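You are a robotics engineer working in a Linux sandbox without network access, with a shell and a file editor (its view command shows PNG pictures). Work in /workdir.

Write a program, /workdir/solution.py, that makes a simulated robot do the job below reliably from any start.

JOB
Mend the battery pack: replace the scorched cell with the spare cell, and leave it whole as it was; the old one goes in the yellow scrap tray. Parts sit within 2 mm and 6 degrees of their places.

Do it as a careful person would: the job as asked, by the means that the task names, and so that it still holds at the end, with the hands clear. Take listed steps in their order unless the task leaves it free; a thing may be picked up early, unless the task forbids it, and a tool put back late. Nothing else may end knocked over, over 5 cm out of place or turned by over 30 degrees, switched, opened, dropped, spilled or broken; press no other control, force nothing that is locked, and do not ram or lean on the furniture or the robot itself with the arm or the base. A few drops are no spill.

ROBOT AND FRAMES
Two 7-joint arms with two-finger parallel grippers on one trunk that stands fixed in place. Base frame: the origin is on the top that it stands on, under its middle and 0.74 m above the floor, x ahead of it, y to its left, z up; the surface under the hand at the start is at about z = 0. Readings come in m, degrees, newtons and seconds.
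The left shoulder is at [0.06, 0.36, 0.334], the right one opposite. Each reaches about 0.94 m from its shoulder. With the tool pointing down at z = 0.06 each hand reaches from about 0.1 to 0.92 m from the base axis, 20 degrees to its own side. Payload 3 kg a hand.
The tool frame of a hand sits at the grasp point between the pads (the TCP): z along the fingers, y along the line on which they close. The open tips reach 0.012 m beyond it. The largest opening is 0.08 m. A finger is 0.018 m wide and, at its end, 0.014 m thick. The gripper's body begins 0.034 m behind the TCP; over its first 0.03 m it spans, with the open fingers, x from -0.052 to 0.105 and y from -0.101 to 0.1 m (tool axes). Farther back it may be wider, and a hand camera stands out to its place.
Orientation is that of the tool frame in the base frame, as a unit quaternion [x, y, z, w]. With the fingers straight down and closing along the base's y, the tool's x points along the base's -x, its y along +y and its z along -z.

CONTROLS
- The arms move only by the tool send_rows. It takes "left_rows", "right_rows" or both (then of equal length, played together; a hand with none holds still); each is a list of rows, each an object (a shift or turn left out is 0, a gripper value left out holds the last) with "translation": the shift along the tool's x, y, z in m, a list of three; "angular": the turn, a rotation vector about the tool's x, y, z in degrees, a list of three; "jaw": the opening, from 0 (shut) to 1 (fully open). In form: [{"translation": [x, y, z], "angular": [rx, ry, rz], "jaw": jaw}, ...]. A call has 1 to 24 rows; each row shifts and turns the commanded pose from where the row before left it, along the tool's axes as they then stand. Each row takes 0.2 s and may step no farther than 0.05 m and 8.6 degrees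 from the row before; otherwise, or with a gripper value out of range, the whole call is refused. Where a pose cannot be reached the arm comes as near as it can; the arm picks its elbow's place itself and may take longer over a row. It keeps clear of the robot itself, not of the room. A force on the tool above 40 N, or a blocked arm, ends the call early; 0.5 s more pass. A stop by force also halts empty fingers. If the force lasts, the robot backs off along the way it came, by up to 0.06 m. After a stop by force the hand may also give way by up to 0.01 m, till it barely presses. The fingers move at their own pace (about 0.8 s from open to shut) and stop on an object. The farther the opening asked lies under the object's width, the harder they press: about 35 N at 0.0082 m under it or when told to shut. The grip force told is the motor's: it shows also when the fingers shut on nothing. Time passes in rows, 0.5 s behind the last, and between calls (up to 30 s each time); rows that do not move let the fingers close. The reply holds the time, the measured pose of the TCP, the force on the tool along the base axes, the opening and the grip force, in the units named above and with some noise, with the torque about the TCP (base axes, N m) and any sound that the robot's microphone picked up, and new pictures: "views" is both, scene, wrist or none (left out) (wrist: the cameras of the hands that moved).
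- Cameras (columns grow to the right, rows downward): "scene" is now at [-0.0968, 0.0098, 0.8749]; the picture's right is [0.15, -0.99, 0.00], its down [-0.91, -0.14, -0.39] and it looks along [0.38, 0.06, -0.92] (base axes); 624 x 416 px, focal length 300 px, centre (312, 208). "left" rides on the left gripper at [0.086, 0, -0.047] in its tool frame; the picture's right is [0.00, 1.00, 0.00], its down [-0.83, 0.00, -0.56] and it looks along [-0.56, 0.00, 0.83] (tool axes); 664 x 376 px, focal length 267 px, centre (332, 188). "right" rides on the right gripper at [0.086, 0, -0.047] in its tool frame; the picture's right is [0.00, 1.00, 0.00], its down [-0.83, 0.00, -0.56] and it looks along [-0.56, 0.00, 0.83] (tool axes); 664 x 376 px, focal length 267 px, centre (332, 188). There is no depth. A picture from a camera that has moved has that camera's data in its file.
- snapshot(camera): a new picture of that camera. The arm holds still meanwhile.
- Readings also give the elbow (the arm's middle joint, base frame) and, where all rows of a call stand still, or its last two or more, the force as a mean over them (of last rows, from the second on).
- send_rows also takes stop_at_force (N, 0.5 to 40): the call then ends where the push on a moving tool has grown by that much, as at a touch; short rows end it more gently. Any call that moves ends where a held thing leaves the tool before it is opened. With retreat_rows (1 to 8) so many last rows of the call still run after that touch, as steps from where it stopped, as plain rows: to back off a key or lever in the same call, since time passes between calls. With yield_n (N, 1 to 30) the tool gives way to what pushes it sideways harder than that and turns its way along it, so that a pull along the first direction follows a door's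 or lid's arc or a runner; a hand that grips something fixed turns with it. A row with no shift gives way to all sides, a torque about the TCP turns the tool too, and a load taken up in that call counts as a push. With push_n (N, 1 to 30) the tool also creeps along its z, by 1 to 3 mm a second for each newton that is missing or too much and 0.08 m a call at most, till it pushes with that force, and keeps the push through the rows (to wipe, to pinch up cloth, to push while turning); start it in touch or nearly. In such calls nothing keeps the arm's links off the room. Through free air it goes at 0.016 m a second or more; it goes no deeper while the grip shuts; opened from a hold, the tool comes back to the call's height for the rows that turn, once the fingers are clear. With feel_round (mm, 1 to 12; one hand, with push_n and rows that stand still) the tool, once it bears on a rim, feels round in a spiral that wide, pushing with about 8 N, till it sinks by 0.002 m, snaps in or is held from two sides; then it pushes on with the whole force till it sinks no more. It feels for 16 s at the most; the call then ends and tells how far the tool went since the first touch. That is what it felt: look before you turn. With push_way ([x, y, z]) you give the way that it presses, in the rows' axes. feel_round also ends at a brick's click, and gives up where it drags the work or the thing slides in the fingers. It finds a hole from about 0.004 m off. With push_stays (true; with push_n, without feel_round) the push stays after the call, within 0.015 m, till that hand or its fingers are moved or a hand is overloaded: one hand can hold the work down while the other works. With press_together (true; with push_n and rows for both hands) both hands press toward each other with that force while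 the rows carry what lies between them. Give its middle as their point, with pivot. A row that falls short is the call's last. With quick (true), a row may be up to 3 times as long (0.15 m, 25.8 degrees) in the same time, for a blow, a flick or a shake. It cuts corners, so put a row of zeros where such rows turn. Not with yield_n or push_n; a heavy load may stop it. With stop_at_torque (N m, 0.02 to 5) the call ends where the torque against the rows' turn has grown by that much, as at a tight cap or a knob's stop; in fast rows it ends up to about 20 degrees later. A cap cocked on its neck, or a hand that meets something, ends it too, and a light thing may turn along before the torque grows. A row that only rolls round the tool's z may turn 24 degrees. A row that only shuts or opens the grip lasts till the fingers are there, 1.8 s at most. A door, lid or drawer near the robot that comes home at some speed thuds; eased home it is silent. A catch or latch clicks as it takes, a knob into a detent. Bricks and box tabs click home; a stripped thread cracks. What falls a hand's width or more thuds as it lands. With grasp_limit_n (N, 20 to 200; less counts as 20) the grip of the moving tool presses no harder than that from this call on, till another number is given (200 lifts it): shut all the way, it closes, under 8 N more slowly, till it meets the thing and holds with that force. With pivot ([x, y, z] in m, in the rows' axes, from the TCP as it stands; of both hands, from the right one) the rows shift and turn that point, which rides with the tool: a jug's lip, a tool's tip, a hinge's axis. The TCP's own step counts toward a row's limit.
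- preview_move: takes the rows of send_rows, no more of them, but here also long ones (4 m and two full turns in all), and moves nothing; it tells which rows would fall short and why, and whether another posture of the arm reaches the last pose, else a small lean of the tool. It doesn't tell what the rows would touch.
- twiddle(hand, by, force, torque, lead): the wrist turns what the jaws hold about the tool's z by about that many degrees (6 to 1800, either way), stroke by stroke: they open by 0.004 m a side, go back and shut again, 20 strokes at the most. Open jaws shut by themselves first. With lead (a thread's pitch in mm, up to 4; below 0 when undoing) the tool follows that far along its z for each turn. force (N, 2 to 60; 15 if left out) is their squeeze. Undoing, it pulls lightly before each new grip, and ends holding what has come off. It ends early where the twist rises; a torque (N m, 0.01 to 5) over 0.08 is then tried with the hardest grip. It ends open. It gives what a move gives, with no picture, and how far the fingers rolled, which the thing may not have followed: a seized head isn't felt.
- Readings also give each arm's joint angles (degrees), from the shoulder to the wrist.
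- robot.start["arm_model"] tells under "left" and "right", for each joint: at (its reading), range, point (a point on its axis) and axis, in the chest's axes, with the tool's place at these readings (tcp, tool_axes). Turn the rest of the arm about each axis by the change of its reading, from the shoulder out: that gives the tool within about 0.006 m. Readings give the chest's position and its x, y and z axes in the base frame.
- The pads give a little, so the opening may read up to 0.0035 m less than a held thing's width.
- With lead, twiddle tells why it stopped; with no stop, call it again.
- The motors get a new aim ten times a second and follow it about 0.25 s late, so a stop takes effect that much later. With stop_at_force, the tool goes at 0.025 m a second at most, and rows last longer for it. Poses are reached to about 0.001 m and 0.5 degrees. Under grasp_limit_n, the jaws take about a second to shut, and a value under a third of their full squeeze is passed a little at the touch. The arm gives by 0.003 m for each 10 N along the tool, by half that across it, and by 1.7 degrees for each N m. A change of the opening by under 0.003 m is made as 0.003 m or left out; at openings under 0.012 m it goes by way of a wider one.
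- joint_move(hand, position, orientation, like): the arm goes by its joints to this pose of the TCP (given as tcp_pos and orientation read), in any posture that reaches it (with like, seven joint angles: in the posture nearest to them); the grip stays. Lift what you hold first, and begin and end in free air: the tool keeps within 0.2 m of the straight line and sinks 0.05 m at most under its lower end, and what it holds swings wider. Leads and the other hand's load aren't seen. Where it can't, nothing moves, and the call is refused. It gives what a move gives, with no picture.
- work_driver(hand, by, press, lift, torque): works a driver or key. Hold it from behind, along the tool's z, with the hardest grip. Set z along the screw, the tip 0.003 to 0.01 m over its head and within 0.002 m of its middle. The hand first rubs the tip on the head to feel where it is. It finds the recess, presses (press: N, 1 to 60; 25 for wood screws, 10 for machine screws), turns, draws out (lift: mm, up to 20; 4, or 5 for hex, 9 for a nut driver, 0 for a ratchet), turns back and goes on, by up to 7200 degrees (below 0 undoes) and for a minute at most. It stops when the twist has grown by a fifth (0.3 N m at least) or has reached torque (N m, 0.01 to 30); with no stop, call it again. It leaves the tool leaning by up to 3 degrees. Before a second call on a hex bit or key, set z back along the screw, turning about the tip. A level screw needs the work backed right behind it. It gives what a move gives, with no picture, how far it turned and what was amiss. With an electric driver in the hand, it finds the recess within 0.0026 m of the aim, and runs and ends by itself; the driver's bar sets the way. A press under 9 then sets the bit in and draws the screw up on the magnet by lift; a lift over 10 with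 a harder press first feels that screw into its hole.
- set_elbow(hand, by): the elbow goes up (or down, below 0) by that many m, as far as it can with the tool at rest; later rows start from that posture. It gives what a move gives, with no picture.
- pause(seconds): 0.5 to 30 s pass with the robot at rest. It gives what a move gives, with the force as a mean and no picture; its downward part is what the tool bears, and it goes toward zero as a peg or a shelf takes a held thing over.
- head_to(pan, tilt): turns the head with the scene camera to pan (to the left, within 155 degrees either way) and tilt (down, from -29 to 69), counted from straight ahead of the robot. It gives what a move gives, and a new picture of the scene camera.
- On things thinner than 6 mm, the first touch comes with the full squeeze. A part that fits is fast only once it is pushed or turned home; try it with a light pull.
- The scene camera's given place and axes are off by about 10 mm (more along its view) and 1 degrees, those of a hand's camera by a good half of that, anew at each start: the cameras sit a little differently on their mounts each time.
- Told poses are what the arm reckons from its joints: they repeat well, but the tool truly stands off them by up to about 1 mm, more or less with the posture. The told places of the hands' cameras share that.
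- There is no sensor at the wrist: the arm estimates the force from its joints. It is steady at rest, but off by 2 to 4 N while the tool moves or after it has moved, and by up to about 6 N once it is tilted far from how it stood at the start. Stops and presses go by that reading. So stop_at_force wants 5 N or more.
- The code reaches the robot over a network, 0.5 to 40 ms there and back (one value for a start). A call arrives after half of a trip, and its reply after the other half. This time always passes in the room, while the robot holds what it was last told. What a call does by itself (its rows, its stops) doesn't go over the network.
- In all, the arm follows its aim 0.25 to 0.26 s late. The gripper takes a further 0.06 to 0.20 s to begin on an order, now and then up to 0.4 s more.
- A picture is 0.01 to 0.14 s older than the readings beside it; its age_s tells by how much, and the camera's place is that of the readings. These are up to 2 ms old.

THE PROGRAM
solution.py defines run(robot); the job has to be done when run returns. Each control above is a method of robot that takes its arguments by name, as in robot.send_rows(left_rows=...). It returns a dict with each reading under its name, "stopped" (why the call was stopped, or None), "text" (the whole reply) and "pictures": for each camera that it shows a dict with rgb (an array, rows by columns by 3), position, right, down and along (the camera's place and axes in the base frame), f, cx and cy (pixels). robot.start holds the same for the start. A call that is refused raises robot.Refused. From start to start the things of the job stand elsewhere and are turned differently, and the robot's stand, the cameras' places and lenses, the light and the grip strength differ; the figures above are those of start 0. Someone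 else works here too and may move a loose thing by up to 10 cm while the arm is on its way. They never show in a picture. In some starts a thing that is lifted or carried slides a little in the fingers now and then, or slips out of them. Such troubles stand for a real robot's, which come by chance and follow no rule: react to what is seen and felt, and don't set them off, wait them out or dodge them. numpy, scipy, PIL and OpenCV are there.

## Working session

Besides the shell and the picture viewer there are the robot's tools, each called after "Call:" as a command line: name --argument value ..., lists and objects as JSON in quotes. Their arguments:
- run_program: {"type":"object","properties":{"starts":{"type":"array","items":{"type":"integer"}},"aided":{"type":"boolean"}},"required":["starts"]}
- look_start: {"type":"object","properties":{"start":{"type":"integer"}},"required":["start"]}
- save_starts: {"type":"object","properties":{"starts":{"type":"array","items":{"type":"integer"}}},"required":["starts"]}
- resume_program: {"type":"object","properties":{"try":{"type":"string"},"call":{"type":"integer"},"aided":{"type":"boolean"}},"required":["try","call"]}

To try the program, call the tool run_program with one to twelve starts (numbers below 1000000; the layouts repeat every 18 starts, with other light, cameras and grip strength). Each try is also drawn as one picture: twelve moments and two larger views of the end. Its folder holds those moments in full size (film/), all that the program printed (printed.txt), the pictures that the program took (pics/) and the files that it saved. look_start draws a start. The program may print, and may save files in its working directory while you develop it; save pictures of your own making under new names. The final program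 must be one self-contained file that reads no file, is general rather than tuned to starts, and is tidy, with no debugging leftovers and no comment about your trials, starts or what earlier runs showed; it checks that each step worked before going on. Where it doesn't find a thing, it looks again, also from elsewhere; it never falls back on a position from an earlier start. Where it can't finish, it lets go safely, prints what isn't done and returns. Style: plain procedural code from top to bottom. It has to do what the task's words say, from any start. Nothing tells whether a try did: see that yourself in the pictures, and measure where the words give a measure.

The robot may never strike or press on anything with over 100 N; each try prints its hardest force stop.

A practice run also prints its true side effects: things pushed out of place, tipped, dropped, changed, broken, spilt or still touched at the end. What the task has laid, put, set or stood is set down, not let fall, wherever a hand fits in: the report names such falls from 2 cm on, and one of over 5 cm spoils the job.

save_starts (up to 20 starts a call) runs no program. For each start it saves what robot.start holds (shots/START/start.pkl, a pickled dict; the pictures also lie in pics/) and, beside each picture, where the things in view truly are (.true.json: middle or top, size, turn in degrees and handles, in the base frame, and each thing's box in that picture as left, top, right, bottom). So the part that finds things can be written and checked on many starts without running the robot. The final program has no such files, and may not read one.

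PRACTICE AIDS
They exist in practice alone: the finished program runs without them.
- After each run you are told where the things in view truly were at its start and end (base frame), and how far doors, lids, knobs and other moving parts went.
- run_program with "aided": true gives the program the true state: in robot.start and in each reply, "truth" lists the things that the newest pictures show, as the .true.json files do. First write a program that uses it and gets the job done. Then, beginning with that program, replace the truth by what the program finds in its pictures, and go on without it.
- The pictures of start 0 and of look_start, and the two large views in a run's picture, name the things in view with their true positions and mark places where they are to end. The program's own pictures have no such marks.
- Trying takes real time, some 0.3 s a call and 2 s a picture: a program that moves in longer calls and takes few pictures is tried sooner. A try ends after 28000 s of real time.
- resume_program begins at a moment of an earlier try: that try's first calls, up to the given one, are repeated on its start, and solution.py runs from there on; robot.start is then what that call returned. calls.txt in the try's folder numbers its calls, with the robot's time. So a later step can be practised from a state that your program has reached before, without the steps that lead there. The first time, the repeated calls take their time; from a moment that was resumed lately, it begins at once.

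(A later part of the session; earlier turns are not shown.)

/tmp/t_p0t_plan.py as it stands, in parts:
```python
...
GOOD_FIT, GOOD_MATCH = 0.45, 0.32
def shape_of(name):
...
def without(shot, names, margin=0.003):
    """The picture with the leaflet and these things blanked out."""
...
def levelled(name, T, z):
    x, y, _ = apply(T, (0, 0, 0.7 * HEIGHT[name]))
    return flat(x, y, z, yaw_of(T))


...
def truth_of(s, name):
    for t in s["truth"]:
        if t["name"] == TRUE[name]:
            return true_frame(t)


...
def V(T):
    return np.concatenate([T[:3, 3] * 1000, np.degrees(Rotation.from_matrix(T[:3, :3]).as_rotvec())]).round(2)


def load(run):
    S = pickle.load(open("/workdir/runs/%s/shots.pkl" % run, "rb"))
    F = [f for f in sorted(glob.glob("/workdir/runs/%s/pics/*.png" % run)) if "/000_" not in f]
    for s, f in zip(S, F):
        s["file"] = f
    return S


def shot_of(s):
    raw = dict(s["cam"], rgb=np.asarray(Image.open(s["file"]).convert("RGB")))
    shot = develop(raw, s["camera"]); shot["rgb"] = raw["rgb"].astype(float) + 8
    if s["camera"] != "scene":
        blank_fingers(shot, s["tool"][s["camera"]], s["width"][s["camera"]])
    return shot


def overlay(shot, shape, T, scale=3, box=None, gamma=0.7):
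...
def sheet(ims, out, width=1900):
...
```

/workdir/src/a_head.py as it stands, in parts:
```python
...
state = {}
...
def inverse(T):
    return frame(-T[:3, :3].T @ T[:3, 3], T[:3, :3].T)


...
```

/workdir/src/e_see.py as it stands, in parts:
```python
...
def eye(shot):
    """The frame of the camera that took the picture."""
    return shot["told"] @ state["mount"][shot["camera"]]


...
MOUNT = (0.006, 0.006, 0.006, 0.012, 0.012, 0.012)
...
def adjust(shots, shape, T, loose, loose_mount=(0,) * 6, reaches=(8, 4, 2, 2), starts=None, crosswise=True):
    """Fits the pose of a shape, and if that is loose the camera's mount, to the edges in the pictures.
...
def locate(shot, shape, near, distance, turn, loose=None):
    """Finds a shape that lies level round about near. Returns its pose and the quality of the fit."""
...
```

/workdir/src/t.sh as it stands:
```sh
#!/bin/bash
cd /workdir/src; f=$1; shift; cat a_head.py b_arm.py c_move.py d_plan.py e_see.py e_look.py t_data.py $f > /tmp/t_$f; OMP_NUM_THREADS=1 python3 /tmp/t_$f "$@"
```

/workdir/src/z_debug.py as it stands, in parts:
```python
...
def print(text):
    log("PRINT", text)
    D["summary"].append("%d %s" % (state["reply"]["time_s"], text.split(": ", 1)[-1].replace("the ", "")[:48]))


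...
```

```bash
cd /workdir/runs; echo "=== 85"; awk -F'[][]' '($2>130 && $2<275)' 031_start85/log.txt | cut -c1-230
```

```text
=== 85
[ 130.7] move_aside board
[ 130.7] pick right board (0.0000 0.0000 0.0132 0.0)
[ 138.7] see #22 right hover : pack s0.45 r0.96 (0.2314 0.0994 0.0000 -101.2) d [-1.1 0.2 0.0 | 0.0 0.0 0.2] err [0.5 0.5 -0.5 | 0.0 0.0 -0.2] tilt 0  
[ 141.1] see #23 right take_hold : pack s0.36 r0.94 (0.2315 0.0993 0.0000 -101.1) d [0.0 0.0 0.0 | 0.0 0.0 0.1] err [0.6 0.6 -0.5 | 0.0 0.0 -0.1] tilt 0  
[ 144.9] feel right (0.2315 0.0993 0.0342 -101.1) 8.0000 0.0030 -> 0.0000 [ 0.6  1.4 -1.6]
[ 145.8] take_hold right board (0.0000 0.0000 0.0132 0.0) -> None 0.0148 40.0 N at (0.2314 0.1000 0.0339 -101.3)
[ 147.1] set_down right board (0.1700 0.1400 0.0000 -101.4)
[ 148.6] held #24 right carry_and_look : board r0.89 d [0.1 0.6 0.1 | 0.0 -0.0 0.0] err [0.2 0.5 -0.9 | 0.0 -0.0 -0.1] tilt 0  
[ 153.3] feel right (0.1694 0.1409 0.0130 -101.5) -> 0.0000 [ 1.5  0.7 -0.1]
[ 157.9] see #25 right hover : pack s0.37 r0.83 (0.2320 0.0997 0.0000 -101.3) d [-0.5 0.4 0.0 | 0.0 0.0 -0.1] err [0.1 1.0 -0.5 | 0.0 0.0 -0.3] tilt 0  
[ 157.9] scorched_bay #25 -> 0.0000 
[ 157.9] pick right scorched (0.0000 0.0000 0.0178 0.0)
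[ 160.4] see #26 right hover : pack s0.52 r0.87 (0.2320 0.0997 0.0000 -101.2) d [0.0 -0.0 0.0 | 0.0 0.0 0.1] err [0.1 1.0 -0.5 | 0.0 0.0 -0.2] tilt 0  
[ 162.4] see #27 right take_hold : pack s0.41 r0.80 (0.2319 0.0998 0.0000 -101.1) d [-0.0 -0.0 0.0 | 0.0 0.0 0.0] err [0.1 1.0 -0.5 | 0.0 0.0 -0.1] tilt 0  
[ 166.8] feel right (0.2319 0.0998 0.0208 -101.1) 8.0000 0.0030 -> 0.0000 [0.5 2.2 1. ]
[ 167.9] take_hold right scorched (0.0000 0.0000 0.0178 0.0) -> None 0.0166 39.9 N at (0.2319 0.1003 0.0209 -101.2)
[ 177.2] held #28 right carry_and_look : scorched r0.42 r0.42 r0.39 r0.29 r0.20 r0.35 r0.61 r0.16 r0.11 r0.18 d [0.8 -0.1 0.0 | 0.0 0.0 0.1] err [0.8 -0.3 -0.1 | 0.2 -0.2 0.3] tilt 4  
[ 177.2] see #28 right carry_and_look : tray s0.51 (0.3825 0.0900 0.0000 -35.1) d [0.0 0.0 0.0 | 0.0 0.0 0.0] err [0.1 -1.1 -0.5 | 0.0 0.0 178.9] tilt 0  
[ 177.2] set_down right scorched (0.3825 0.0900 0.0040 -35.1)
[ 178.4] held #29 right carry_and_look : scorched r0.39 r0.35 r0.39 r0.33 r0.28 r0.35 r0.59 r0.32 r0.22 r0.18 d [0.4 0.0 0.0 | -0.0 0.0 0.0] err [0.9 -0.2 -0.4 | 0.0 -0.1 -0.2] tilt 4  
[ 183.1] feel right (0.3811 0.0909 0.0219 -35.3) -> 0.0000 [ 1.2  1.3 -0.2]
[ 186.3] lies_in_tray #30 scorched True s0.63 r0.96 r0.96 (0.3850 0.0939 0.0040 -35.3) err [0.8 0.5 0.0 | -0.0 0.0 -0.3] tilt 29
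[ 186.3] move_aside spare fn
[ 186.3] pick left spare (0.0000 0.0000 0.0155 0.0)
[ 196.9] see #31 left hover : spare s0.68 r0.91 (0.1808 -0.1018 0.0000 155.6) d [0.2 1.1 0.0 | 0.0 0.0 0.6] err [-0.1 0.8 0.0 | 0.0 0.0 0.6] tilt 0  
[ 198.5] see #32 left take_hold : spare s0.69 r0.94 (0.1802 -0.1013 0.0000 155.5) d [0.7 -0.2 0.0 | 0.0 0.0 -0.0] err [0.6 0.6 0.0 | 0.0 0.0 0.5] tilt 0  
[ 202.7] feel left (0.1802 -0.1013 0.0155 155.5) 8.0000 0.0030 -> 0.0000 [-1.1  1.  -1.1]
[ 203.8] take_hold left spare (0.0000 0.0000 0.0155 0.0) -> None 0.017 39.5 N at (0.1802 -0.1014 0.0155 155.6)
[ 206.2] set_down left spare (0.3500 -0.2000 0.0000 155.0)
[ 207.9] held #33 left carry_and_look : spare r0.84 d [-0.1 -0.4 -0.0 | 0.0 0.0 0.0] err [0.5 0.2 -0.0 | -0.0 0.0 -0.2] tilt 0  
[ 212.6] feel left (0.3497 -0.2004 0.0155 155.1) -> 0.0000 [ 0.   0.2 -0.8]
[ 215.4] pick right spare (0.0000 0.0000 0.0155 0.0)
[ 224.2] see #34 right hover : spare s0.68 r0.99 (0.3508 -0.2010 0.0000 154.9) d [-1.0 0.1 0.0 | 0.0 0.0 0.1] err [-0.7 -0.3 0.0 | 0.0 0.0 -0.1] tilt 7  
[ 225.8] see #35 right take_hold : spare s0.64 r0.94 (0.3504 -0.2005 0.0000 155.1) d [0.5 -0.3 0.0 | 0.0 0.0 0.2] err [-0.2 -0.6 0.0 | 0.0 0.0 0.1] tilt 7  
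[ 230.0] feel right (0.3504 -0.2005 0.0155 155.1) 8.0000 0.0030 -> 0.0000 [ 0.   0.5 -1.5]
[ 231.1] take_hold right spare (0.0000 0.0000 0.0155 0.0) -> None 0.017 39.9 N at (0.3503 -0.2006 0.0151 155.0)
[ 235.7] held #36 right carry_and_look : spare r0.59 r0.61 r0.51 r0.36 r0.18 r0.61 r0.39 r0.37 r0.20 r0.15 d [0.5 0.4 0.0 | -0.0 -0.0 -0.1] err [0.4 0.3 -0.1 | -0.1 0.0 -0.4] tilt 8  
[ 235.7] see #36 right carry_and_look : pack s0.30 r0.75 r0.76 (0.2322 0.0989 0.0000 -101.0) d [0.8 0.5 0.0 | 0.0 0.0 0.1] err [1.1 0.4 -0.5 | 0.0 0.0 -0.0] tilt 0  
[ 243.4] feel right (0.2320 0.0993 0.0208 -100.9) -> 0.0000 [-0.8  0.6 -1.7]
[ 243.4] lay_in True [-0.2 -0.2 3.3 | 0.0 0.0 0.1] [-0.8  0.6 -1.7]
[ 246.2] see #37 right fit : pack s0.56 r0.93 (0.2323 0.0997 0.0000 -101.1) d [-0.8 -0.0 0.0 | 0.0 0.0 -0.1] err [0.3 0.4 -0.5 | 0.0 0.0 -0.1] tilt 0  
[ 246.2] sits_right #37 spare True s0.56 r0.93 r0.78 (0.2326 0.0989 0.0030 -101.3) err [-0.0 0.6 -0.0 | 0.0 0.0 -0.3] tilt 11
[ 246.2] pick right board (0.0000 0.0000 0.0132 0.0)
[ 249.2] see #38 right hover : board s0.56 r0.92 (0.1705 0.1405 0.0000 -101.4) d [-0.1 0.2 0.0 | 0.0 0.0 -0.4] err [0.4 0.6 -0.5 | 0.0 0.0 0.6] tilt 0  
[ 250.8] see #39 right take_hold : board s0.38 r0.83 r0.00 (0.1374 0.2069 0.0000 -98.9) d [-58.5 -45.6 0.0 | 0.0 0.0 2.5] err [0.1 0.4 -0.5 | 0.0 0.0 0.1] tilt 0 MOVED 
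[ 250.8] PRINT While about to put the board back: the board has moved.
[ 250.8] recover
[ 261.8] find_leaflet #40 -> True (0.5200 0.0725 0.0000 -91.6)
[ 261.8] see #40 right survey : pack s0.61 r0.85 (0.2317 0.0997 0.0000 -101.2)  err [0.3 -0.2 -0.5 | 0.0 0.0 -0.2] tilt 0  
[ 261.8] see #40 right survey : cover s0.64 r0.91 (0.3492 -0.0578 0.0000 -56.1)  err [-0.9 0.9 -0.5 | 0.0 0.0 -0.1] tilt 0  
[ 261.8] see #40 right survey : board s0.52 r0.81 (0.1368 0.2073 0.0000 -98.9)  err [-0.2 -0.2 -0.5 | 0.0 0.0 0.1] tilt 0  
[ 261.8] see #40 right survey : tray s0.64 (0.3825 0.0900 0.0000 -35.1)  err [0.1 -1.1 -0.5 | 0.0 0.0 178.9] tilt 0  
[ 261.8] survey -> <> 
[ 261.8] move_aside board fn
[ 261.8] PRINT While about to put the board back: no hand can take the board to a free place.
[ 261.8] recover
[ 267.0] find_leaflet #41 -> True (0.5200 0.0700 0.0000 -92.4)
[ 267.0] see #41 right survey : pack s0.61 r0.85 (0.2317 0.0998 0.0000 -101.2)  err [0.3 -0.2 -0.5 | 0.0 0.0 -0.2] tilt 0  
[ 267.0] see #41 right survey : cover s0.64 r0.91 (0.3492 -0.0578 0.0000 -56.1)  err [-0.9 0.9 -0.5 | 0.0 0.0 -0.1] tilt 0  
[ 267.0] see #41 right survey : board s0.52 r0.82 (0.1368 0.2073 0.0000 -98.8)  err [-0.3 -0.2 -0.5 | 0.0 0.0 0.2] tilt 0  
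[ 267.0] see #41 right survey : tray s0.64 (0.3825 0.0900 0.0000 -32.9)  err [0.1 -1.1 -0.5 | -0.0 -0.0 -178.9] tilt 0  
[ 267.0] survey -> <> 
[ 267.0] move_aside board fn
[ 267.0] PRINT While about to put the board back: no hand can take the board to a free place.
[ 267.0] recover
[ 272.5] find_leaflet #42 -> True (0.5200 0.0700 0.0000 -92.4)
[ 272.5] see #42 right survey : pack s0.61 r0.84 (0.2317 0.0998 0.0000 -101.2)  err [0.3 -0.3 -0.5 | 0.0 0.0 -0.2] tilt 0  
[ 272.5] see #42 right survey : cover s0.64 r0.92 (0.3491 -0.0577 0.0000 -56.1)  err [-1.0 0.8 -0.5 | 0.0 0.0 -0.1] tilt 0  
[ 272.5] see #42 right survey : board s0.52 r0.82 (0.1368 0.2073 0.0000 -98.9)  err [-0.3 -0.2 -0.5 | 0.0 0.0 0.1] tilt 0  
[ 272.5] see #42 right survey : tray s0.64 (0.3825 0.0900 0.0000 -32.9)  err [0.1 -1.1 -0.5 | -0.0 -0.0 -178.9] tilt 0  
[ 272.5] survey -> <> 
[ 272.5] move_aside board fn
[ 272.5] PRINT While about to put the board back: no hand can take the board to a free place.
[ 272.5] recover
```

```bash
cd /workdir/runs; echo "=== 95"; awk -F'[][]' '($2<115)||($2>245 && $2<270)||($2>325 && $2<445)' 031_start95/log.txt | grep -v find_leaflet | cut -c1-230
```

```text
=== 95
[   8.0] see #0 right survey : pack s0.67 r0.99 (0.2017 -0.0026 0.0000 -110.9)  err [1.7 5.7 -0.5 | 0.0 0.0 0.1] tilt 0  
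[   8.0] see #0 right survey : spare s0.72 r0.92 (0.1682 -0.2044 0.0000 -158.5)  err [-3.6 5.1 0.0 | 0.0 0.0 -0.5] tilt 0  
[   8.0] see #0 right survey : tray s0.60 (0.3150 0.2600 0.0000 -90.0)    
[   8.0] survey -> <> 
[  29.9] calibrate right -> None [5.1 -0.7 -3.6 | 0.7 -0.4 0.7] err [-0.1 -1.0 -0.5 | 0.0 0.0 -0.7] tilt 0
[  51.5] PRINT While about to find the things: the left camera's views of the pack do not agree.
[  51.5] recover
[  60.8] see #11 right survey : pack s0.67 r0.99 (0.1940 0.0005 0.0000 -111.7)  err [1.5 -2.6 -0.5 | 0.0 0.0 -0.7] tilt 0  
[  60.8] see #11 right survey : spare s0.69 r0.94 (0.1573 -0.2005 0.0000 -158.5)  err [5.1 -2.6 0.0 | 0.0 0.0 -0.5] tilt 0  
[  60.8] see #11 right survey : tray s0.63 (0.3125 0.2600 0.0000 -94.4)    
[  60.8] survey -> <> 
[  60.8] calibrate right -> None [5.1 -0.7 -3.6 | 0.7 -0.4 0.7] err [1.5 -2.6 -0.5 | 0.0 0.0 -0.7] tilt 0
[  82.7] PRINT While about to find the things: the left camera's views of the pack do not agree.
[  82.7] recover
[  93.9] see #17 right survey : pack s0.67 r1.00 (0.1940 0.0012 0.0000 -111.7)  err [0.9 -2.9 -0.5 | 0.0 0.0 -0.7] tilt 0  
[  93.9] see #17 right survey : spare s0.70 r0.91 (0.1573 -0.2000 0.0000 -157.1)  err [4.9 -3.1 0.0 | 0.0 0.0 0.9] tilt 0  
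[  93.9] see #17 right survey : tray s0.61 (0.3125 0.2625 0.0000 -92.2)    
[  93.9] survey -> <> 
[  93.9] calibrate right -> None [5.1 -0.7 -3.6 | 0.7 -0.4 0.7] err [0.9 -2.9 -0.5 | 0.0 0.0 -0.7] tilt 0
[ 246.7] lies_in_tray #42 scorched True s0.59 r0.72 r0.72 (0.3134 0.2659 0.0038 -92.9) err [-0.8 -1.6 -0.2 | -0.0 0.0 -0.9] tilt 3
[ 246.7] pick left spare (0.0000 0.0000 0.0155 0.0)
[ 257.6] see #43 left hover : spare s0.51 r0.73 r0.15 (0.1578 -0.1896 0.0000 -175.3) d [-4.2 -9.7 0.0 | 0.0 0.0 -17.0] err [-18.6 12.8 0.0 | 0.0 0.0 42.7] tilt 84  
[ 257.6] PRINT While about to put the spare cell in: the spare is not where it was.
[ 257.6] recover
[ 266.1] see #44 right survey : pack s0.60 r0.90 (0.2255 0.0012 0.0000 -112.2)  err [1.1 -3.3 -0.5 | 0.0 0.0 -0.2] tilt 0  
[ 266.1] see #44 right survey : cover s0.63 r0.99 (0.3078 -0.0021 0.0000 -112.2)  err [1.3 -2.9 -0.5 | 0.0 0.0 -0.2] tilt 0  
[ 266.1] see #44 right survey : board s0.37 r0.76 (0.1671 0.0407 0.0000 -112.0)  err [0.4 -3.0 -0.5 | 0.0 0.0 -1.0] tilt 0  
[ 266.1] see #44 right survey : spare s0.72 r0.91 (0.1243 -0.1157 0.0000 108.7)  err [2.7 4.0 0.0 | 0.0 0.0 -0.3] tilt 162  
[ 266.1] see #44 right survey : tray s0.61 (0.3125 0.2625 0.0000 -92.2)    
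[ 266.1] survey -> <> 
[ 266.1] pick left spare (0.0000 0.0000 0.0155 0.0)
[ 327.0] see #54 left hover : cover s0.58 r0.92 r0.92 (0.3109 -0.0015 0.0000 -111.5) d [-1.7 2.7 0.0 | 0.0 0.0 0.6] err [-0.4 -0.3 -0.5 | 0.0 0.0 0.5] tilt 0  
[ 328.7] see #55 left take_hold : cover s0.50 r1.00 (0.3108 -0.0014 0.0000 -111.6) d [-0.1 -0.1 0.0 | 0.0 0.0 -0.0] err [-0.5 -0.4 -0.5 | 0.0 0.0 0.4] tilt 0  
[ 332.8] feel left (0.3108 -0.0014 0.0170 -111.6) 8.0000 0.0030 -> 0.0000 [-0.4  0.5 -1.2]
[ 334.3] take_hold left cover (0.0000 0.0000 0.0170 0.0) -> None 0.0337 39.6 N at (0.3107 -0.0018 0.0170 -111.6)
[ 336.4] held #56 left lift : cover r0.00 r0.00 r0.40 r0.99 d [0.3 -0.6 -17.1 | -0.1 0.1 0.0] err [0.7 -0.2 -0.7 | -0.0 -0.1 0.4] tilt 1 SLID 
[ 338.1] held #57 left lift : cover r0.99 d [-0.1 0.0 0.1 | -0.0 0.0 0.0] err [0.7 -0.2 -0.5 | -0.0 -0.0 0.4] tilt 1  
[ 339.2] held #58 left carry_and_look : cover r1.00 d [-0.0 0.4 0.1 | -0.0 0.0 0.0] err [0.9 -0.0 -0.1 | -0.1 -0.0 0.5] tilt 1  
[ 339.2] see #58 left carry_and_look : pack s0.19 r0.49 r0.49 (0.2282 -0.0005 0.0000 -111.6) d [0.7 0.0 0.0 | 0.0 0.0 0.0] err [1.6 -0.2 -0.5 | 0.0 0.0 0.4] tilt 0  
[ 342.6]    >> send_rows stopped in row 4 (left hand): the held thing left the tool
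[ 342.6] PRINT While about to snap the cover on: the left arm did not get through (stopped in row 4 (left hand): the held thing left the tool; the commanded pose is now the measured one).
[ 342.6] recover
[ 351.3] see #59 right survey : pack s0.45 r0.78 (0.2259 0.0009 0.0000 -112.2)  err [1.3 -2.8 -0.5 | 0.0 0.0 -0.2] tilt 0  
[ 351.3] see #59 right survey : cover s0.52 r0.91 (0.2757 0.0134 0.0000 -112.1)  err [1.8 -2.9 -0.5 | 0.0 0.0 -0.1] tilt 0  
[ 351.3] see #59 right survey : tray s0.61 (0.3125 0.2625 0.0000 -92.2)    
[ 351.3] survey -> <> 
[ 351.3] move_aside cover
[ 351.3] pick right cover (0.0000 0.0000 0.0170 0.0)
[ 361.2] see #60 right hover : cover s0.51 r0.72 r0.72 (0.2782 0.0144 0.0000 -112.3) d [-1.8 2.0 0.0 | 0.0 0.0 -0.1] err [-0.1 -0.9 -0.5 | 0.0 0.0 -0.3] tilt 0  
[ 362.9] see #61 right take_hold : cover s0.45 r0.96 (0.2780 0.0142 0.0000 -112.2) d [0.3 -0.1 0.0 | 0.0 0.0 0.1] err [0.2 -1.0 -0.5 | 0.0 0.0 -0.2] tilt 0  
[ 365.9]    >> send_rows stopped in row 8 (right hand): touch
[ 366.9]    >> send_rows stopped in row 3 (right hand): touch
[ 366.9] feel right (0.2780 0.0142 0.0170 -112.2) 8.0000 0.0030 -> 0.0181 [0.9 1.2 2.1]
[ 366.9] PRINT While about to snap the cover on: the right hand met something over the cover.
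[ 366.9] recover
[ 378.8] see #62 right survey : pack s0.47 r0.82 (0.2257 0.0008 0.0000 -111.9)  err [1.0 -2.1 -0.5 | 0.0 0.0 -0.9] tilt 0  
[ 378.8] see #62 right survey : cover s0.53 r0.94 (0.2759 0.0130 0.0000 -112.1)  err [2.1 -2.5 -0.5 | 0.0 0.0 -0.1] tilt 0  
[ 378.8] see #62 right survey : tray s0.60 (0.3125 0.2600 0.0000 -94.4)    
[ 378.8] survey -> <> 
[ 378.8] move_aside cover
[ 378.8] pick right cover (0.0000 0.0000 0.0170 -180.0)
[ 384.2] see #63 right hover : cover s0.56 r0.88 r0.89 (0.2774 0.0145 0.0000 -112.3) d [-2.0 0.8 0.0 | 0.0 0.0 -0.2] err [0.1 -1.6 -0.5 | 0.0 0.0 -0.3] tilt 0  
[ 385.9] see #64 right take_hold : cover s0.48 r0.99 (0.2778 0.0157 0.0000 -112.2) d [-1.2 -0.2 0.0 | 0.0 0.0 0.0] err [-1.1 -1.8 -0.5 | 0.0 0.0 -0.2] tilt 0  
[ 388.8]    >> send_rows stopped in row 7 (right hand): touch
[ 389.9]    >> send_rows stopped in row 3 (right hand): touch
[ 389.9] feel right (0.2778 0.0157 0.0170 67.8) 8.0000 0.0030 -> 0.0180 [ 0.5  1.7 -0.9]
[ 389.9] PRINT While about to snap the cover on: the right hand met something over the cover.
[ 389.9] recover
[ 396.8] see #65 right survey : pack s0.46 r0.81 (0.2260 0.0014 0.0000 -111.9)  err [0.3 -2.1 -0.5 | 0.0 0.0 -0.9] tilt 0  
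[ 396.8] see #65 right survey : cover s0.54 r0.97 (0.2766 0.0134 0.0000 -112.3)  err [1.4 -2.0 -0.5 | 0.0 0.0 -0.3] tilt 0  
[ 396.8] see #65 right survey : tray s0.60 (0.3150 0.2625 0.0000 -92.2)    
[ 396.8] survey -> <> 
[ 396.8] move_aside cover
[ 396.8] pick left cover (0.0000 0.0000 0.0170 -180.0)
[ 405.2] see #66 left hover : cover s0.48 r0.78 r0.85 (0.2785 0.0131 0.0000 -111.6) d [-0.4 1.9 0.0 | 0.0 0.0 0.7] err [1.0 -0.1 -0.5 | 0.0 0.0 0.4] tilt 0  
[ 406.9] see #67 left take_hold : cover s0.38 r0.92 (0.2786 0.0143 0.0000 -111.5) d [-1.1 -0.3 0.0 | 0.0 0.0 0.1] err [-0.1 -0.5 -0.5 | 0.0 0.0 0.5] tilt 0  
[ 410.2]    >> send_rows stopped in row 9 (left hand): touch
[ 411.2]    >> send_rows stopped in row 2 (left hand): touch
[ 411.2] feel left (0.2786 0.0143 0.0170 68.5) 8.0000 0.0030 -> 0.0102 [ 0.3 -0.2  1. ]
[ 411.2] PRINT While about to snap the cover on: the left hand met something over the cover.
[ 411.2] recover
[ 421.0] see #68 right survey : pack s0.50 r0.83 (0.2196 0.0034 0.0000 -109.8)  err [0.7 -3.3 -0.5 | 0.0 0.0 -0.8] tilt 0  
[ 421.0] see #68 right survey : cover s0.55 r0.90 (0.2750 0.0135 0.0000 -112.1)  err [2.0 -3.6 -0.5 | 0.0 0.0 -0.1] tilt 0  
[ 421.0] see #68 right survey : tray s0.60 (0.3125 0.2625 0.0000 -92.2)    
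[ 421.0] survey -> <> 
[ 421.0] move_aside cover
[ 421.0] pick right cover (0.0000 0.0000 0.0170 0.0)
[ 430.9] see #69 right hover : cover s0.53 r0.80 r0.80 (0.2785 0.0143 0.0000 -112.2) d [-2.1 3.0 0.0 | 0.0 0.0 -0.1] err [-0.1 -0.5 -0.5 | 0.0 0.0 -0.2] tilt 0  
[ 432.5] see #70 right take_hold : cover s0.48 r0.90 (0.2781 0.0142 0.0000 -112.2) d [0.2 -0.4 0.0 | 0.0 0.0 0.0] err [0.1 -1.0 -0.5 | 0.0 0.0 -0.2] tilt 0  
[ 436.3]    >> send_rows stopped in row 11 (right hand): touch
[ 437.6] feel right (0.2781 0.0142 0.0170 -112.2) 8.0000 0.0030 -> 0.0000 [ 1.5 -0.9  8.5]
[ 438.6] take_hold right cover (0.0000 0.0000 0.0170 0.0) -> None 0.0333 40.5 N at (0.2760 0.0152 0.0200 -112.0)
[ 440.7] held #71 right lift : cover r0.71 d [-0.0 -3.0 0.0 | 0.0 0.0 0.1] err [0.2 -0.4 0.1 | 0.4 -0.0 -0.6] tilt 0  
[ 441.7] held #72 right lift : cover r0.71 d [0.1 0.0 0.0 | -0.0 0.0 -0.2] err [0.4 -0.7 -0.3 | 0.4 -0.1 -0.6] tilt 0  
[ 441.7] set_down right cover (0.3100 0.0200 0.0000 -112.1)
[ 443.0] held #73 right carry_and_look : cover r0.80 d [-0.2 0.1 -0.0 | 0.0 -0.0 0.0] err [-0.9 -0.6 -0.1 | 0.1 0.4 -1.1] tilt 0  
```

```bash
cd /workdir/src; cat t_data.py t_o.py; ls ../runs/031_start93/pics | head -40
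```

```text
import pickle, glob, json, sys
from PIL import Image, ImageDraw
TRUE = {"pack": "battery pack shell", "cover": "pack cover", "board": "protection board", "spare": "spare cell",
        "scorched": "scorched cell", "tray": "yellow scrap tray"}


def true_frame(t):
    return flat(t["centre"][0], t["centre"][1], t["centre"][2] - t["size"][2] / 2, t["yaw"])


def truth_of(s, name):
    for t in s["truth"]:
        if t["name"] == TRUE[name]:
            return true_frame(t)


def P(T):
    return "(%.4f %.4f %.4f %.1f)" % (*T[:3, 3], wrap(yaw_of(T)))


def V(T):
    return np.concatenate([T[:3, 3] * 1000, np.degrees(Rotation.from_matrix(T[:3, :3]).as_rotvec())]).round(2)


def load(run):
    S = pickle.load(open("/workdir/runs/%s/shots.pkl" % run, "rb"))
    F = [f for f in sorted(glob.glob("/workdir/runs/%s/pics/*.png" % run)) if "/000_" not in f]
    for s, f in zip(S, F):
        s["file"] = f
    return S


def shot_of(s):
    raw = dict(s["cam"], rgb=np.asarray(Image.open(s["file"]).convert("RGB")))
    shot = develop(raw, s["camera"]); shot["rgb"] = raw["rgb"].astype(float) + 8
    if s["camera"] != "scene":
        blank_fingers(shot, s["tool"][s["camera"]], s["width"][s["camera"]])
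    return shot


def overlay(shot, shape, T, scale=3, box=None, gamma=0.7):
    rgb = np.clip(shot["rgb"] - 8, 0, 255) / 255
    rgb = (255 * rgb ** gamma * (0.7 + 0.3 * shot["free"][..., None])).astype(np.uint8)
    im = Image.fromarray(rgb).resize((rgb.shape[1] * scale, rgb.shape[0] * scale), Image.BICUBIC)
    d = ImageDraw.Draw(im)
    pts, got, _, w, _ = find_edges(shot, shape, T, 2)
    px = project(shot, apply(inverse(eye(shot)) @ T, pts))
    for p, g, ww in zip(px, got, w):
        x, y = (p + 0.5) * scale
        ok = ww > 0.3 and np.linalg.norm(p - g) < 0.8
        d.rectangle([x - 0.5, y - 0.5, x + 0.5, y + 0.5], fill=(0, 255, 0) if ok else (255, 0, 255))
    if box is None:
        lo, hi = px.min(0) - 12, px.max(0) + 12
        box = (max(0, lo[0]), max(0, lo[1]), min(rgb.shape[1], hi[0]), min(rgb.shape[0], hi[1]))
    im = im.crop(tuple(int(b * scale) for b in box))
    return im if shot["camera"] == "scene" else im.rotate(180)


def sheet(ims, out, width=1900):
    x = y = h = 0
    places = []
    for im in ims:
        if x + im.width > width and x:
            x, y, h = 0, y + h, 0
        places.append((x, y))
        x, h = x + im.width + 4, max(h, im.height + 4)
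    M = Image.new("RGB", (max(p[0] + i.width for p, i in zip(places, ims)), y + h))
    for p, im in zip(places, ims):
        M.paste(im, p)
    M.save(out)


np.set_printoptions(suppress=True, linewidth=160)
state["mount"] = {c: np.eye(4) for c in ("left", "right", "scene")}
RUNS = ["015_start%d" % k for k in range(1, 10)]


def calibrate_run(S, closed, say=True):
    out = {}
    for hand in HANDS:
        state["mount"][hand] = np.eye(4)
        ss = [s for s in S if s["tag"] == "calibrate" and s["camera"] == hand]
        if len(ss) < 2:
            continue
        shots = [shot_of(s) for s in ss]
        T = next(t for t in (truth_of(s, "pack") for s in ss + S) if t is not None)
        each = [adjust([sh], closed, T, (0.01, 0.01, 0.006, 0.015, 0.015, 0.02), reaches=(20, 12, 6, 3, 2)) for sh in shots]
        F, q = adjust(shots, closed, T, (0.02, 0.02, 0, 0, 0, 0.05), (0.006,) * 3 + (0.012,) * 3, reaches=(3, 3, 2), starts=[e[0] for e in each])
        found, miss, w = state["last"]
        if say:
            print(hand, len(shots), np.round([e[1] for e in each], 2), "q %.2f rms %.2f" % (q, np.sqrt(np.mean(miss[w > 0.5] ** 2))), V(state["mount"][hand]), V(inverse(T) @ F)[[0, 1, 5]])
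        out[hand] = shots, F
    return out


def ortho(shot, T, z, half, res=0.0002, gamma=0.7):
    x, y = np.meshgrid(np.arange(-half[0], half[0], res), -np.arange(-half[1], half[1], res))
    px = project(shot, apply(inverse(eye(shot)) @ T, np.dstack([x, y, x * 0 + z])))
    return (255 * (np.clip(sample(shot["rgb"], px) - 8, 0, 255) / 255) ** gamma).astype(np.uint8)


def mounts(run):
    try:
        all_ = pickle.load(open("/tmp/mounts.pkl", "rb"))
    except Exception:
        all_ = {}
    if run not in all_:
        calibrate_run(load(run), shell() + cover(0.008), False)
        all_[run] = dict(state["mount"])
        pickle.dump(all_, open("/tmp/mounts.pkl", "wb"))
    state["mount"] = dict(all_[run])


def ruled(rgb, half, res, step=0.005):
    im = Image.fromarray(rgb)
    d = ImageDraw.Draw(im)
    for i in range(-int(half[0] / step), int(half[0] / step) + 1):
        u = (i * step + half[0]) / res
        d.line([u, 0, u, 22 if i % 2 == 0 else 10], fill=(255, 0, 0))
    for i in range(-int(half[1] / step), int(half[1] / step) + 1):
        v = (i * step + half[1]) / res
        d.line([0, v, 15, v], fill=(255, 0, 0))
    return im


FLAT = (0.004, 0.004, 0, 0, 0, 0.03)


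def shape_in(name, s):
    if name != "pack":
        return {"board": board, "spare": cell, "cover": cover, "tray": tray, "scorched": scorched}[name]()
    if "cover" in s["inside"] or s["tag"] == "check cover":
        return shell() + cover(0.008)
    out = shell() + dividers() + cell(-0.072, 0.003) + cell(0.072, 0.003)
    if "spare" in s["inside"] or s["tag"] == "check spare":
        out += cell(0, 0.003)
    elif s["tag"] in ("above board", "above pack", "bays", "above scorched", "carry cover", "carry board"):
        out += scorched(0, 0.003)
    if "board" in s["inside"] or s["tag"] == "check board":
        out += board(0.021)
    return out


def blank_thing(sh, n, T, m=0.003):
    blank_out(sh, apply(T, [(x * (HALF[n][0] + m), y * (HALF[n][1] + m), zz) for x in (1, -1) for y in (1, -1) for zz in (-m, HEIGHT[n] + m)]))

state["calibrated"] = set(HANDS)


def start_shot(k):
    st = pickle.load(open("/workdir/shots/%d/start.pkl" % k, "rb"))
    shot = develop(st["pictures"]["scene"], "scene")
    T = json.load(open("/workdir/shots/%d/pics/000_scene.true.json" % k))
    return st, shot, {"truth": T if isinstance(T, list) else T.get("things", T)}


def leaflet_truth(s):
    for t in s["truth"]:
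        if t["name"] == "leaflet" and t["centre"][1] > -0.4:
            return at_height(true_frame(t), 0) @ shift(y=-0.0965)
# overlays from the program's own state: run/number/name[/truth]
ims=[]
for key in sys.argv[1:]:
    r,num,name,*how=key.split("/")
    s=load(r)[int(num)]
    state.update(s["state"]); state.setdefault("astray",set())
    sh=shot_of(s)
    T=where(name) if not how else truth_of(s,name)
    if name in s["held"].values() and not how: T=s["tool"][s["camera"]]@state["in hand"]
    for h,n in s["held"].items(): state["at"][n]=s["tool"][h]@state["in hand"]
    sh=without(sh,set(state["at"])-{name,"pack"})
    shape=shape_of(name)
    if name in state["inside"]:
        sh["ground"]="black"; shape=cell(flank=0.009) if name=="spare" else shape
    F,q=adjust([sh],shape,T,LEVEL,reaches=(3,2,2))
    print(key,V(inverse(T)@F),q)
    ims.append(overlay(sh,shape,F,2,(0,0,664,376)).resize((930,526)))
sheet(ims,"/workdir/v/a1.png")
000_left.json
000_left.png
000_right.json
000_right.png
000_scene.json
000_scene.png
008_right.json
008_right.png
013_right.json
013_right.png
015_right.json
015_right.png
018_right.json
018_right.png
020_right.json
020_right.png
023_right.json
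023_right.png
029_left.json
029_left.png
031_left.json
031_left.png
033_left.json
033_left.png
036_left.json
036_left.png
038_left.json
038_left.png
043_right.json
043_right.png
048_right.json
048_right.png
050_right.json
050_right.png
056_right.json
056_right.png
063_right.json
063_right.png
069_right.json
069_right.png
```

```bash
cd /workdir/src; ./t.sh t_o.py 031_start93/14/pack 031_start93/15/pack 031_start81/20/cover 031_start95/7/pack 031_start95/8/pack 031_start95/9/pack
```

```text
031_start93/14/pack [0. 0. 0. 0. 0. 0.] 0.0
031_start93/15/pack [-1.31  0.29  0.37 -0.   -0.01  1.18] 0.08304547985373997
031_start81/20/cover [-0.    0.24 -0.26 -0.   -0.01 -0.04] 0.0
031_start95/7/pack [ 0.68  0.45  1.12  0.01  0.02 -0.21] 0.17870350712687305
031_start95/8/pack [ 0.44  0.24 -0.56 -0.01  0.22  0.03] 0.35180632330974776
031_start95/9/pack [-2.78 -1.67  6.51  0.12 -0.18  0.28] 0.7330281827747698
```

View /workdir/v/a1.png

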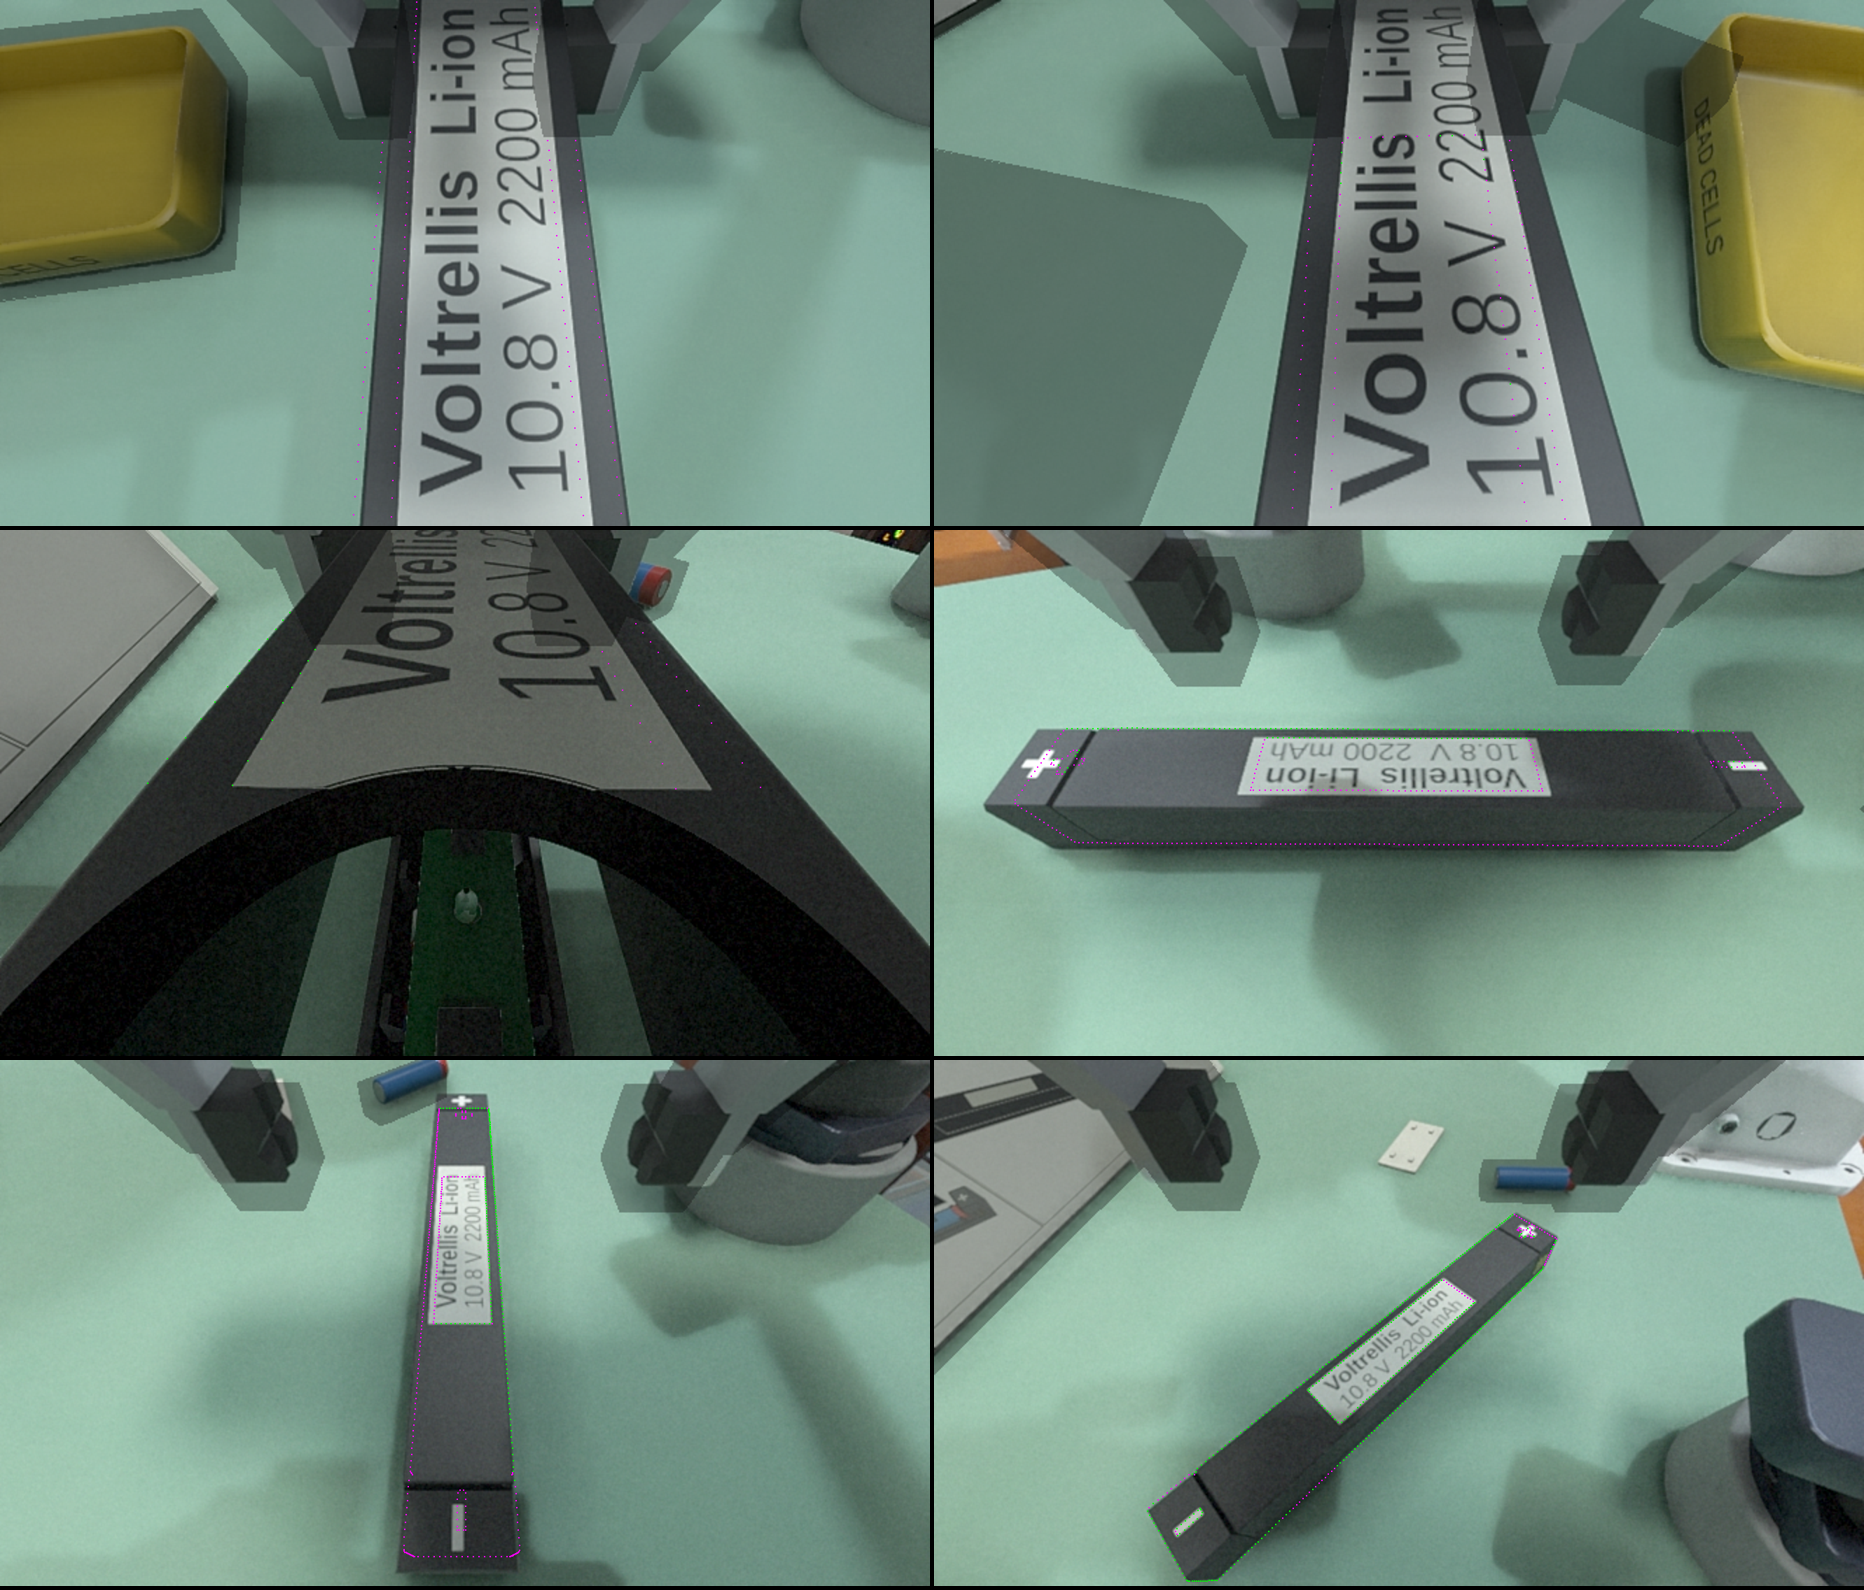

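```bash
cd /workdir/src; cat > t_cal2.py <<'EOF'
for run in sys.argv[1:]:
    S=load(run)
    groups=[];prev=None
    for i,s in enumerate(S):
        if s["tag"]=="calibrate":
            if prev is None or prev!=(i-1,s["camera"]): groups.append([])
            groups[-1].append(s); prev=(i,s["camera"])
    for g in groups:
        state.update(copy.deepcopy(g[0]["state"])) if False else state.update(g[0]["state"])
        hand=g[0]["camera"]; state["mount"][hand]=np.eye(4); shots=[];poses=[];qs=[]
        for s in g:
            shot=without(shot_of(s),())
            pose,q=locate(shot,shape_of("pack"),state["at"]["pack"],0.12,90)
            qs.append(q)
            if q>GOOD_FIT: shots.append(shot); poses.append(pose)
        out=[]
        for reaches in ((3,3,2),(3,3,3,2,2)):
            state["mount"][hand]=np.eye(4)
            pack,q=adjust(shots,shape_of("pack"),levelled("pack",poses[-1],0),(0.02,0.02,0,0,0,0.05),MOUNT,reaches,poses)
            out.append("%.2f %s"%(q,V(state["mount"][hand])))
        T=next((t for t in (truth_of(s,"pack") for s in g) if t is not None),None)
        print(run,hand,np.round(qs,2),*out, V(inverse(T)@pack)[[0,1,5]] if T is not None else "")
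        if "-v" in run or len(sys.argv)==2: print([tuple(V(inverse(T)@p)[:3]) for p in poses])
EOF
./t.sh t_cal2.py 031_start95 | sed 's/np.float64//g'
```

```text
031_start95 right [0.99 0.82 0.94 0.94 1.  ] 0.90 [ 5.08 -0.66 -3.57  0.66 -0.41  0.75] 0.90 [ 5.07 -0.68 -3.56  0.66 -0.41  0.74] [-0.06 -1.03 -0.71]
[((6.43), (-0.36), (-2.87)), ((4.04), (-4.39), (-0.68)), ((-3.66), (-5.16), (-2.0)), ((-4.4), (2.11), (-1.46)), ((3.79), (3.56), (-1.96))]
031_start95 left [0.75 0.97 0.78 0.97 0.99] 0.79 [-2.65  2.39  9.41  0.75  0.53 -0.69] 0.79 [-2.64  2.36  9.39  0.74  0.52 -0.7 ] [ 1.11 -0.38  0.23]
[((3.49), (-2.83), (6.03)), ((1.36), (5.22), (7.17)), ((-4.7), (0.42), (8.42)), ((-2.66), (-2.95), (7.15)), ((-0.26), (-5.32), (6.98))]
031_start95 left [0.83 0.98 0.78 0.97 1.  ] 0.76 [-2.86  2.56  9.23  0.8   0.52 -0.95] 0.76 [-2.9   2.58  9.23  0.81  0.53 -0.96] [ 1.04 -0.56  0.45]
[((4.15), (-2.37), (6.33)), ((1.33), (5.24), (7.16)), ((-4.87), (0.25), (8.27)), ((-2.98), (-2.91), (7.77)), ((-0.42), (-5.3), (6.53))]
031_start95 left [0.83 0.97 0.77 0.97 1.  ] 0.84 [-0.84  2.55  9.47  0.88  0.1  -0.46] 0.85 [-0.84  2.55  9.46  0.88  0.1  -0.46] [ 0.6   0.06 -0.16]
[((4.19), (-2.27), (6.26)), ((1.13), (5.47), (7.02)), ((-4.86), (0.35), (8.21)), ((-3.06), (-2.33), (7.31)), ((-0.08), (-4.87), (7.34))]
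```

```bash
cd /workdir/src; ./t.sh t_cal2.py 031_start8{1,2,3,5,6,7} 031_start93 | sed 's/np.float64//g'; cat > t_cal3.py <<'EOF'
S=load("031_start95"); g=S[6:11]
state.update(g[0]["state"]); hand="left"; state["mount"][hand]=np.eye(4)
shots=[without(shot_of(s),()) for s in g]
poses=[locate(sh,shape_of("pack"),state["at"]["pack"],0.12,90)[0] for sh in shots]
pack,q=adjust(shots,shape_of("pack"),levelled("pack",poses[-1],0),(0.02,0.02,0,0,0,0.05),MOUNT,(3,3,2),poses)
for sh in shots:
    F,q=adjust([sh],shape_of("pack"),pack,(0.003,0.003,0.003,0.01,0.01,0.01),reaches=(3,2,2)); print(V(inverse(pack)@F),q, sh["f"])
sheet([overlay(sh,shape_of("pack"),pack,2) for sh in shots],"/workdir/v/a1.png")
EOF
./t.sh t_cal3.py
```

```text
031_start81 right [0.91 0.76 0.93 1.   1.  ] 0.90 [-1.03 10.01  8.38 -0.61 -0.19  0.08] 0.90 [-1.09 10.    8.38 -0.61 -0.17  0.07] [-0.7  -0.55  0.37]
031_start81 left [0.7  0.93 1.   0.99 1.  ] 0.90 [ 0.11 -3.04 13.9   0.54 -0.11 -0.41] 0.90 [ 0.1  -3.04 13.9   0.54 -0.11 -0.41] [-0.46 -0.07  0.45]
031_start82 right [1.   0.41 1.   0.85 0.91] 0.94 [ -3.44  -5.35 -14.43  -0.36   0.09   0.29] 0.94 [ -3.45  -5.36 -14.43  -0.36   0.09   0.28] [-1.41 -0.44 -0.44]
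031_start82 left [0.98 0.96 0.91 1.   0.95] 0.94 [-3.52 -0.7   6.87  0.01  0.31 -0.21] 0.94 [-3.51 -0.71  6.87  0.01  0.31 -0.21] [-0.89 -0.36 -0.58]
031_start83 right [0.84 0.89 0.96 0.96 0.99] 0.94 [-0.91 -1.94 -0.01 -0.01  0.19 -0.33] 0.95 [-0.91 -1.94 -0.01 -0.01  0.19 -0.33] [ 0.46  0.55 -0.27]
031_start83 left [0.92 1.   0.84 1.   0.99] 0.93 [ 1.2   0.35  1.02 -0.34 -0.39  0.29] 0.94 [ 1.2   0.35  1.03 -0.34 -0.4   0.3 ] [-0.7   0.1  -0.37]
031_start85 right [0.87 0.99 0.94 1.   0.95] 0.89 [-4.23 -0.86 -5.04  0.21  0.31 -0.43] 0.89 [-4.31 -0.85 -5.03  0.21  0.33 -0.44] [0.1  0.57 0.16]
031_start85 left [0.92 0.99 0.93 1.   1.  ] 0.91 [ 3.65  3.6  -0.38  0.66  0.08 -0.38] 0.91 [ 3.64  3.6  -0.38  0.65  0.08 -0.38] [0.99 0.52 0.1 ]
031_start86 right [0.93 0.99 0.93 1.   0.95] 0.92 [ 0.28  4.11 -3.36  0.45  0.72  0.07] 0.92 [ 0.28  4.11 -3.35  0.45  0.71  0.07] [ 0.81  1.57 -0.1 ]
031_start86 left [0.91 0.95 0.79 0.99 0.99] 0.87 [-9.94  1.28  0.67 -0.66  0.39 -0.35] 0.87 [-9.95  1.29  0.68 -0.66  0.4  -0.36] [0.73 1.37 0.  ]
031_start87 right [0.95 0.7  0.93 1.   0.95] 0.86 [-6.84 -2.22  2.72 -0.54 -0.46 -0.48] 0.87 [-6.83 -2.21  2.72 -0.54 -0.47 -0.48] [ 0.38  0.57 -0.34]
031_start87 left [0.92 0.71 0.92 1.   1.  ] 0.90 [ 1.59  1.83 -0.8   0.07 -0.54 -0.45] 0.90 [ 1.6   1.83 -0.8   0.07 -0.54 -0.45] [ 0.19  0.09 -0.22]
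031_start93 right [1.   0.98 0.95 1.   1.  ] 0.96 [ 3.47 -1.5   4.56  0.09  0.23  0.73] 0.96 [ 3.47 -1.5   4.56  0.09  0.23  0.73] [-0.3  -0.81  0.15]
031_start93 left [0.94 0.99 0.99 0.99 0.96] 0.96 [ 1.75 -2.12 -7.8   0.02 -0.09  0.22] 0.96 [ 1.75 -2.12 -7.8   0.02 -0.09  0.22] [-0.3  -0.6   0.19]
[-2.98 -2.95 -3.13 -3.89  0.04  0.13] 0.7374898334918026 267.2
[-1.13  0.11  0.2   0.17 -0.25 -0.04] 0.9728981360817792 267.2
[-0.53  0.19  0.75  0.02  0.01  0.08] 0.7779513695169726 267.2
[ 0.2  -0.   -0.1   0.11 -0.12  0.05] 0.9714825168488553 267.2
[-0.03  0.03 -0.04  0.13 -0.04 -0.01] 0.9918697838003708 267.2
```

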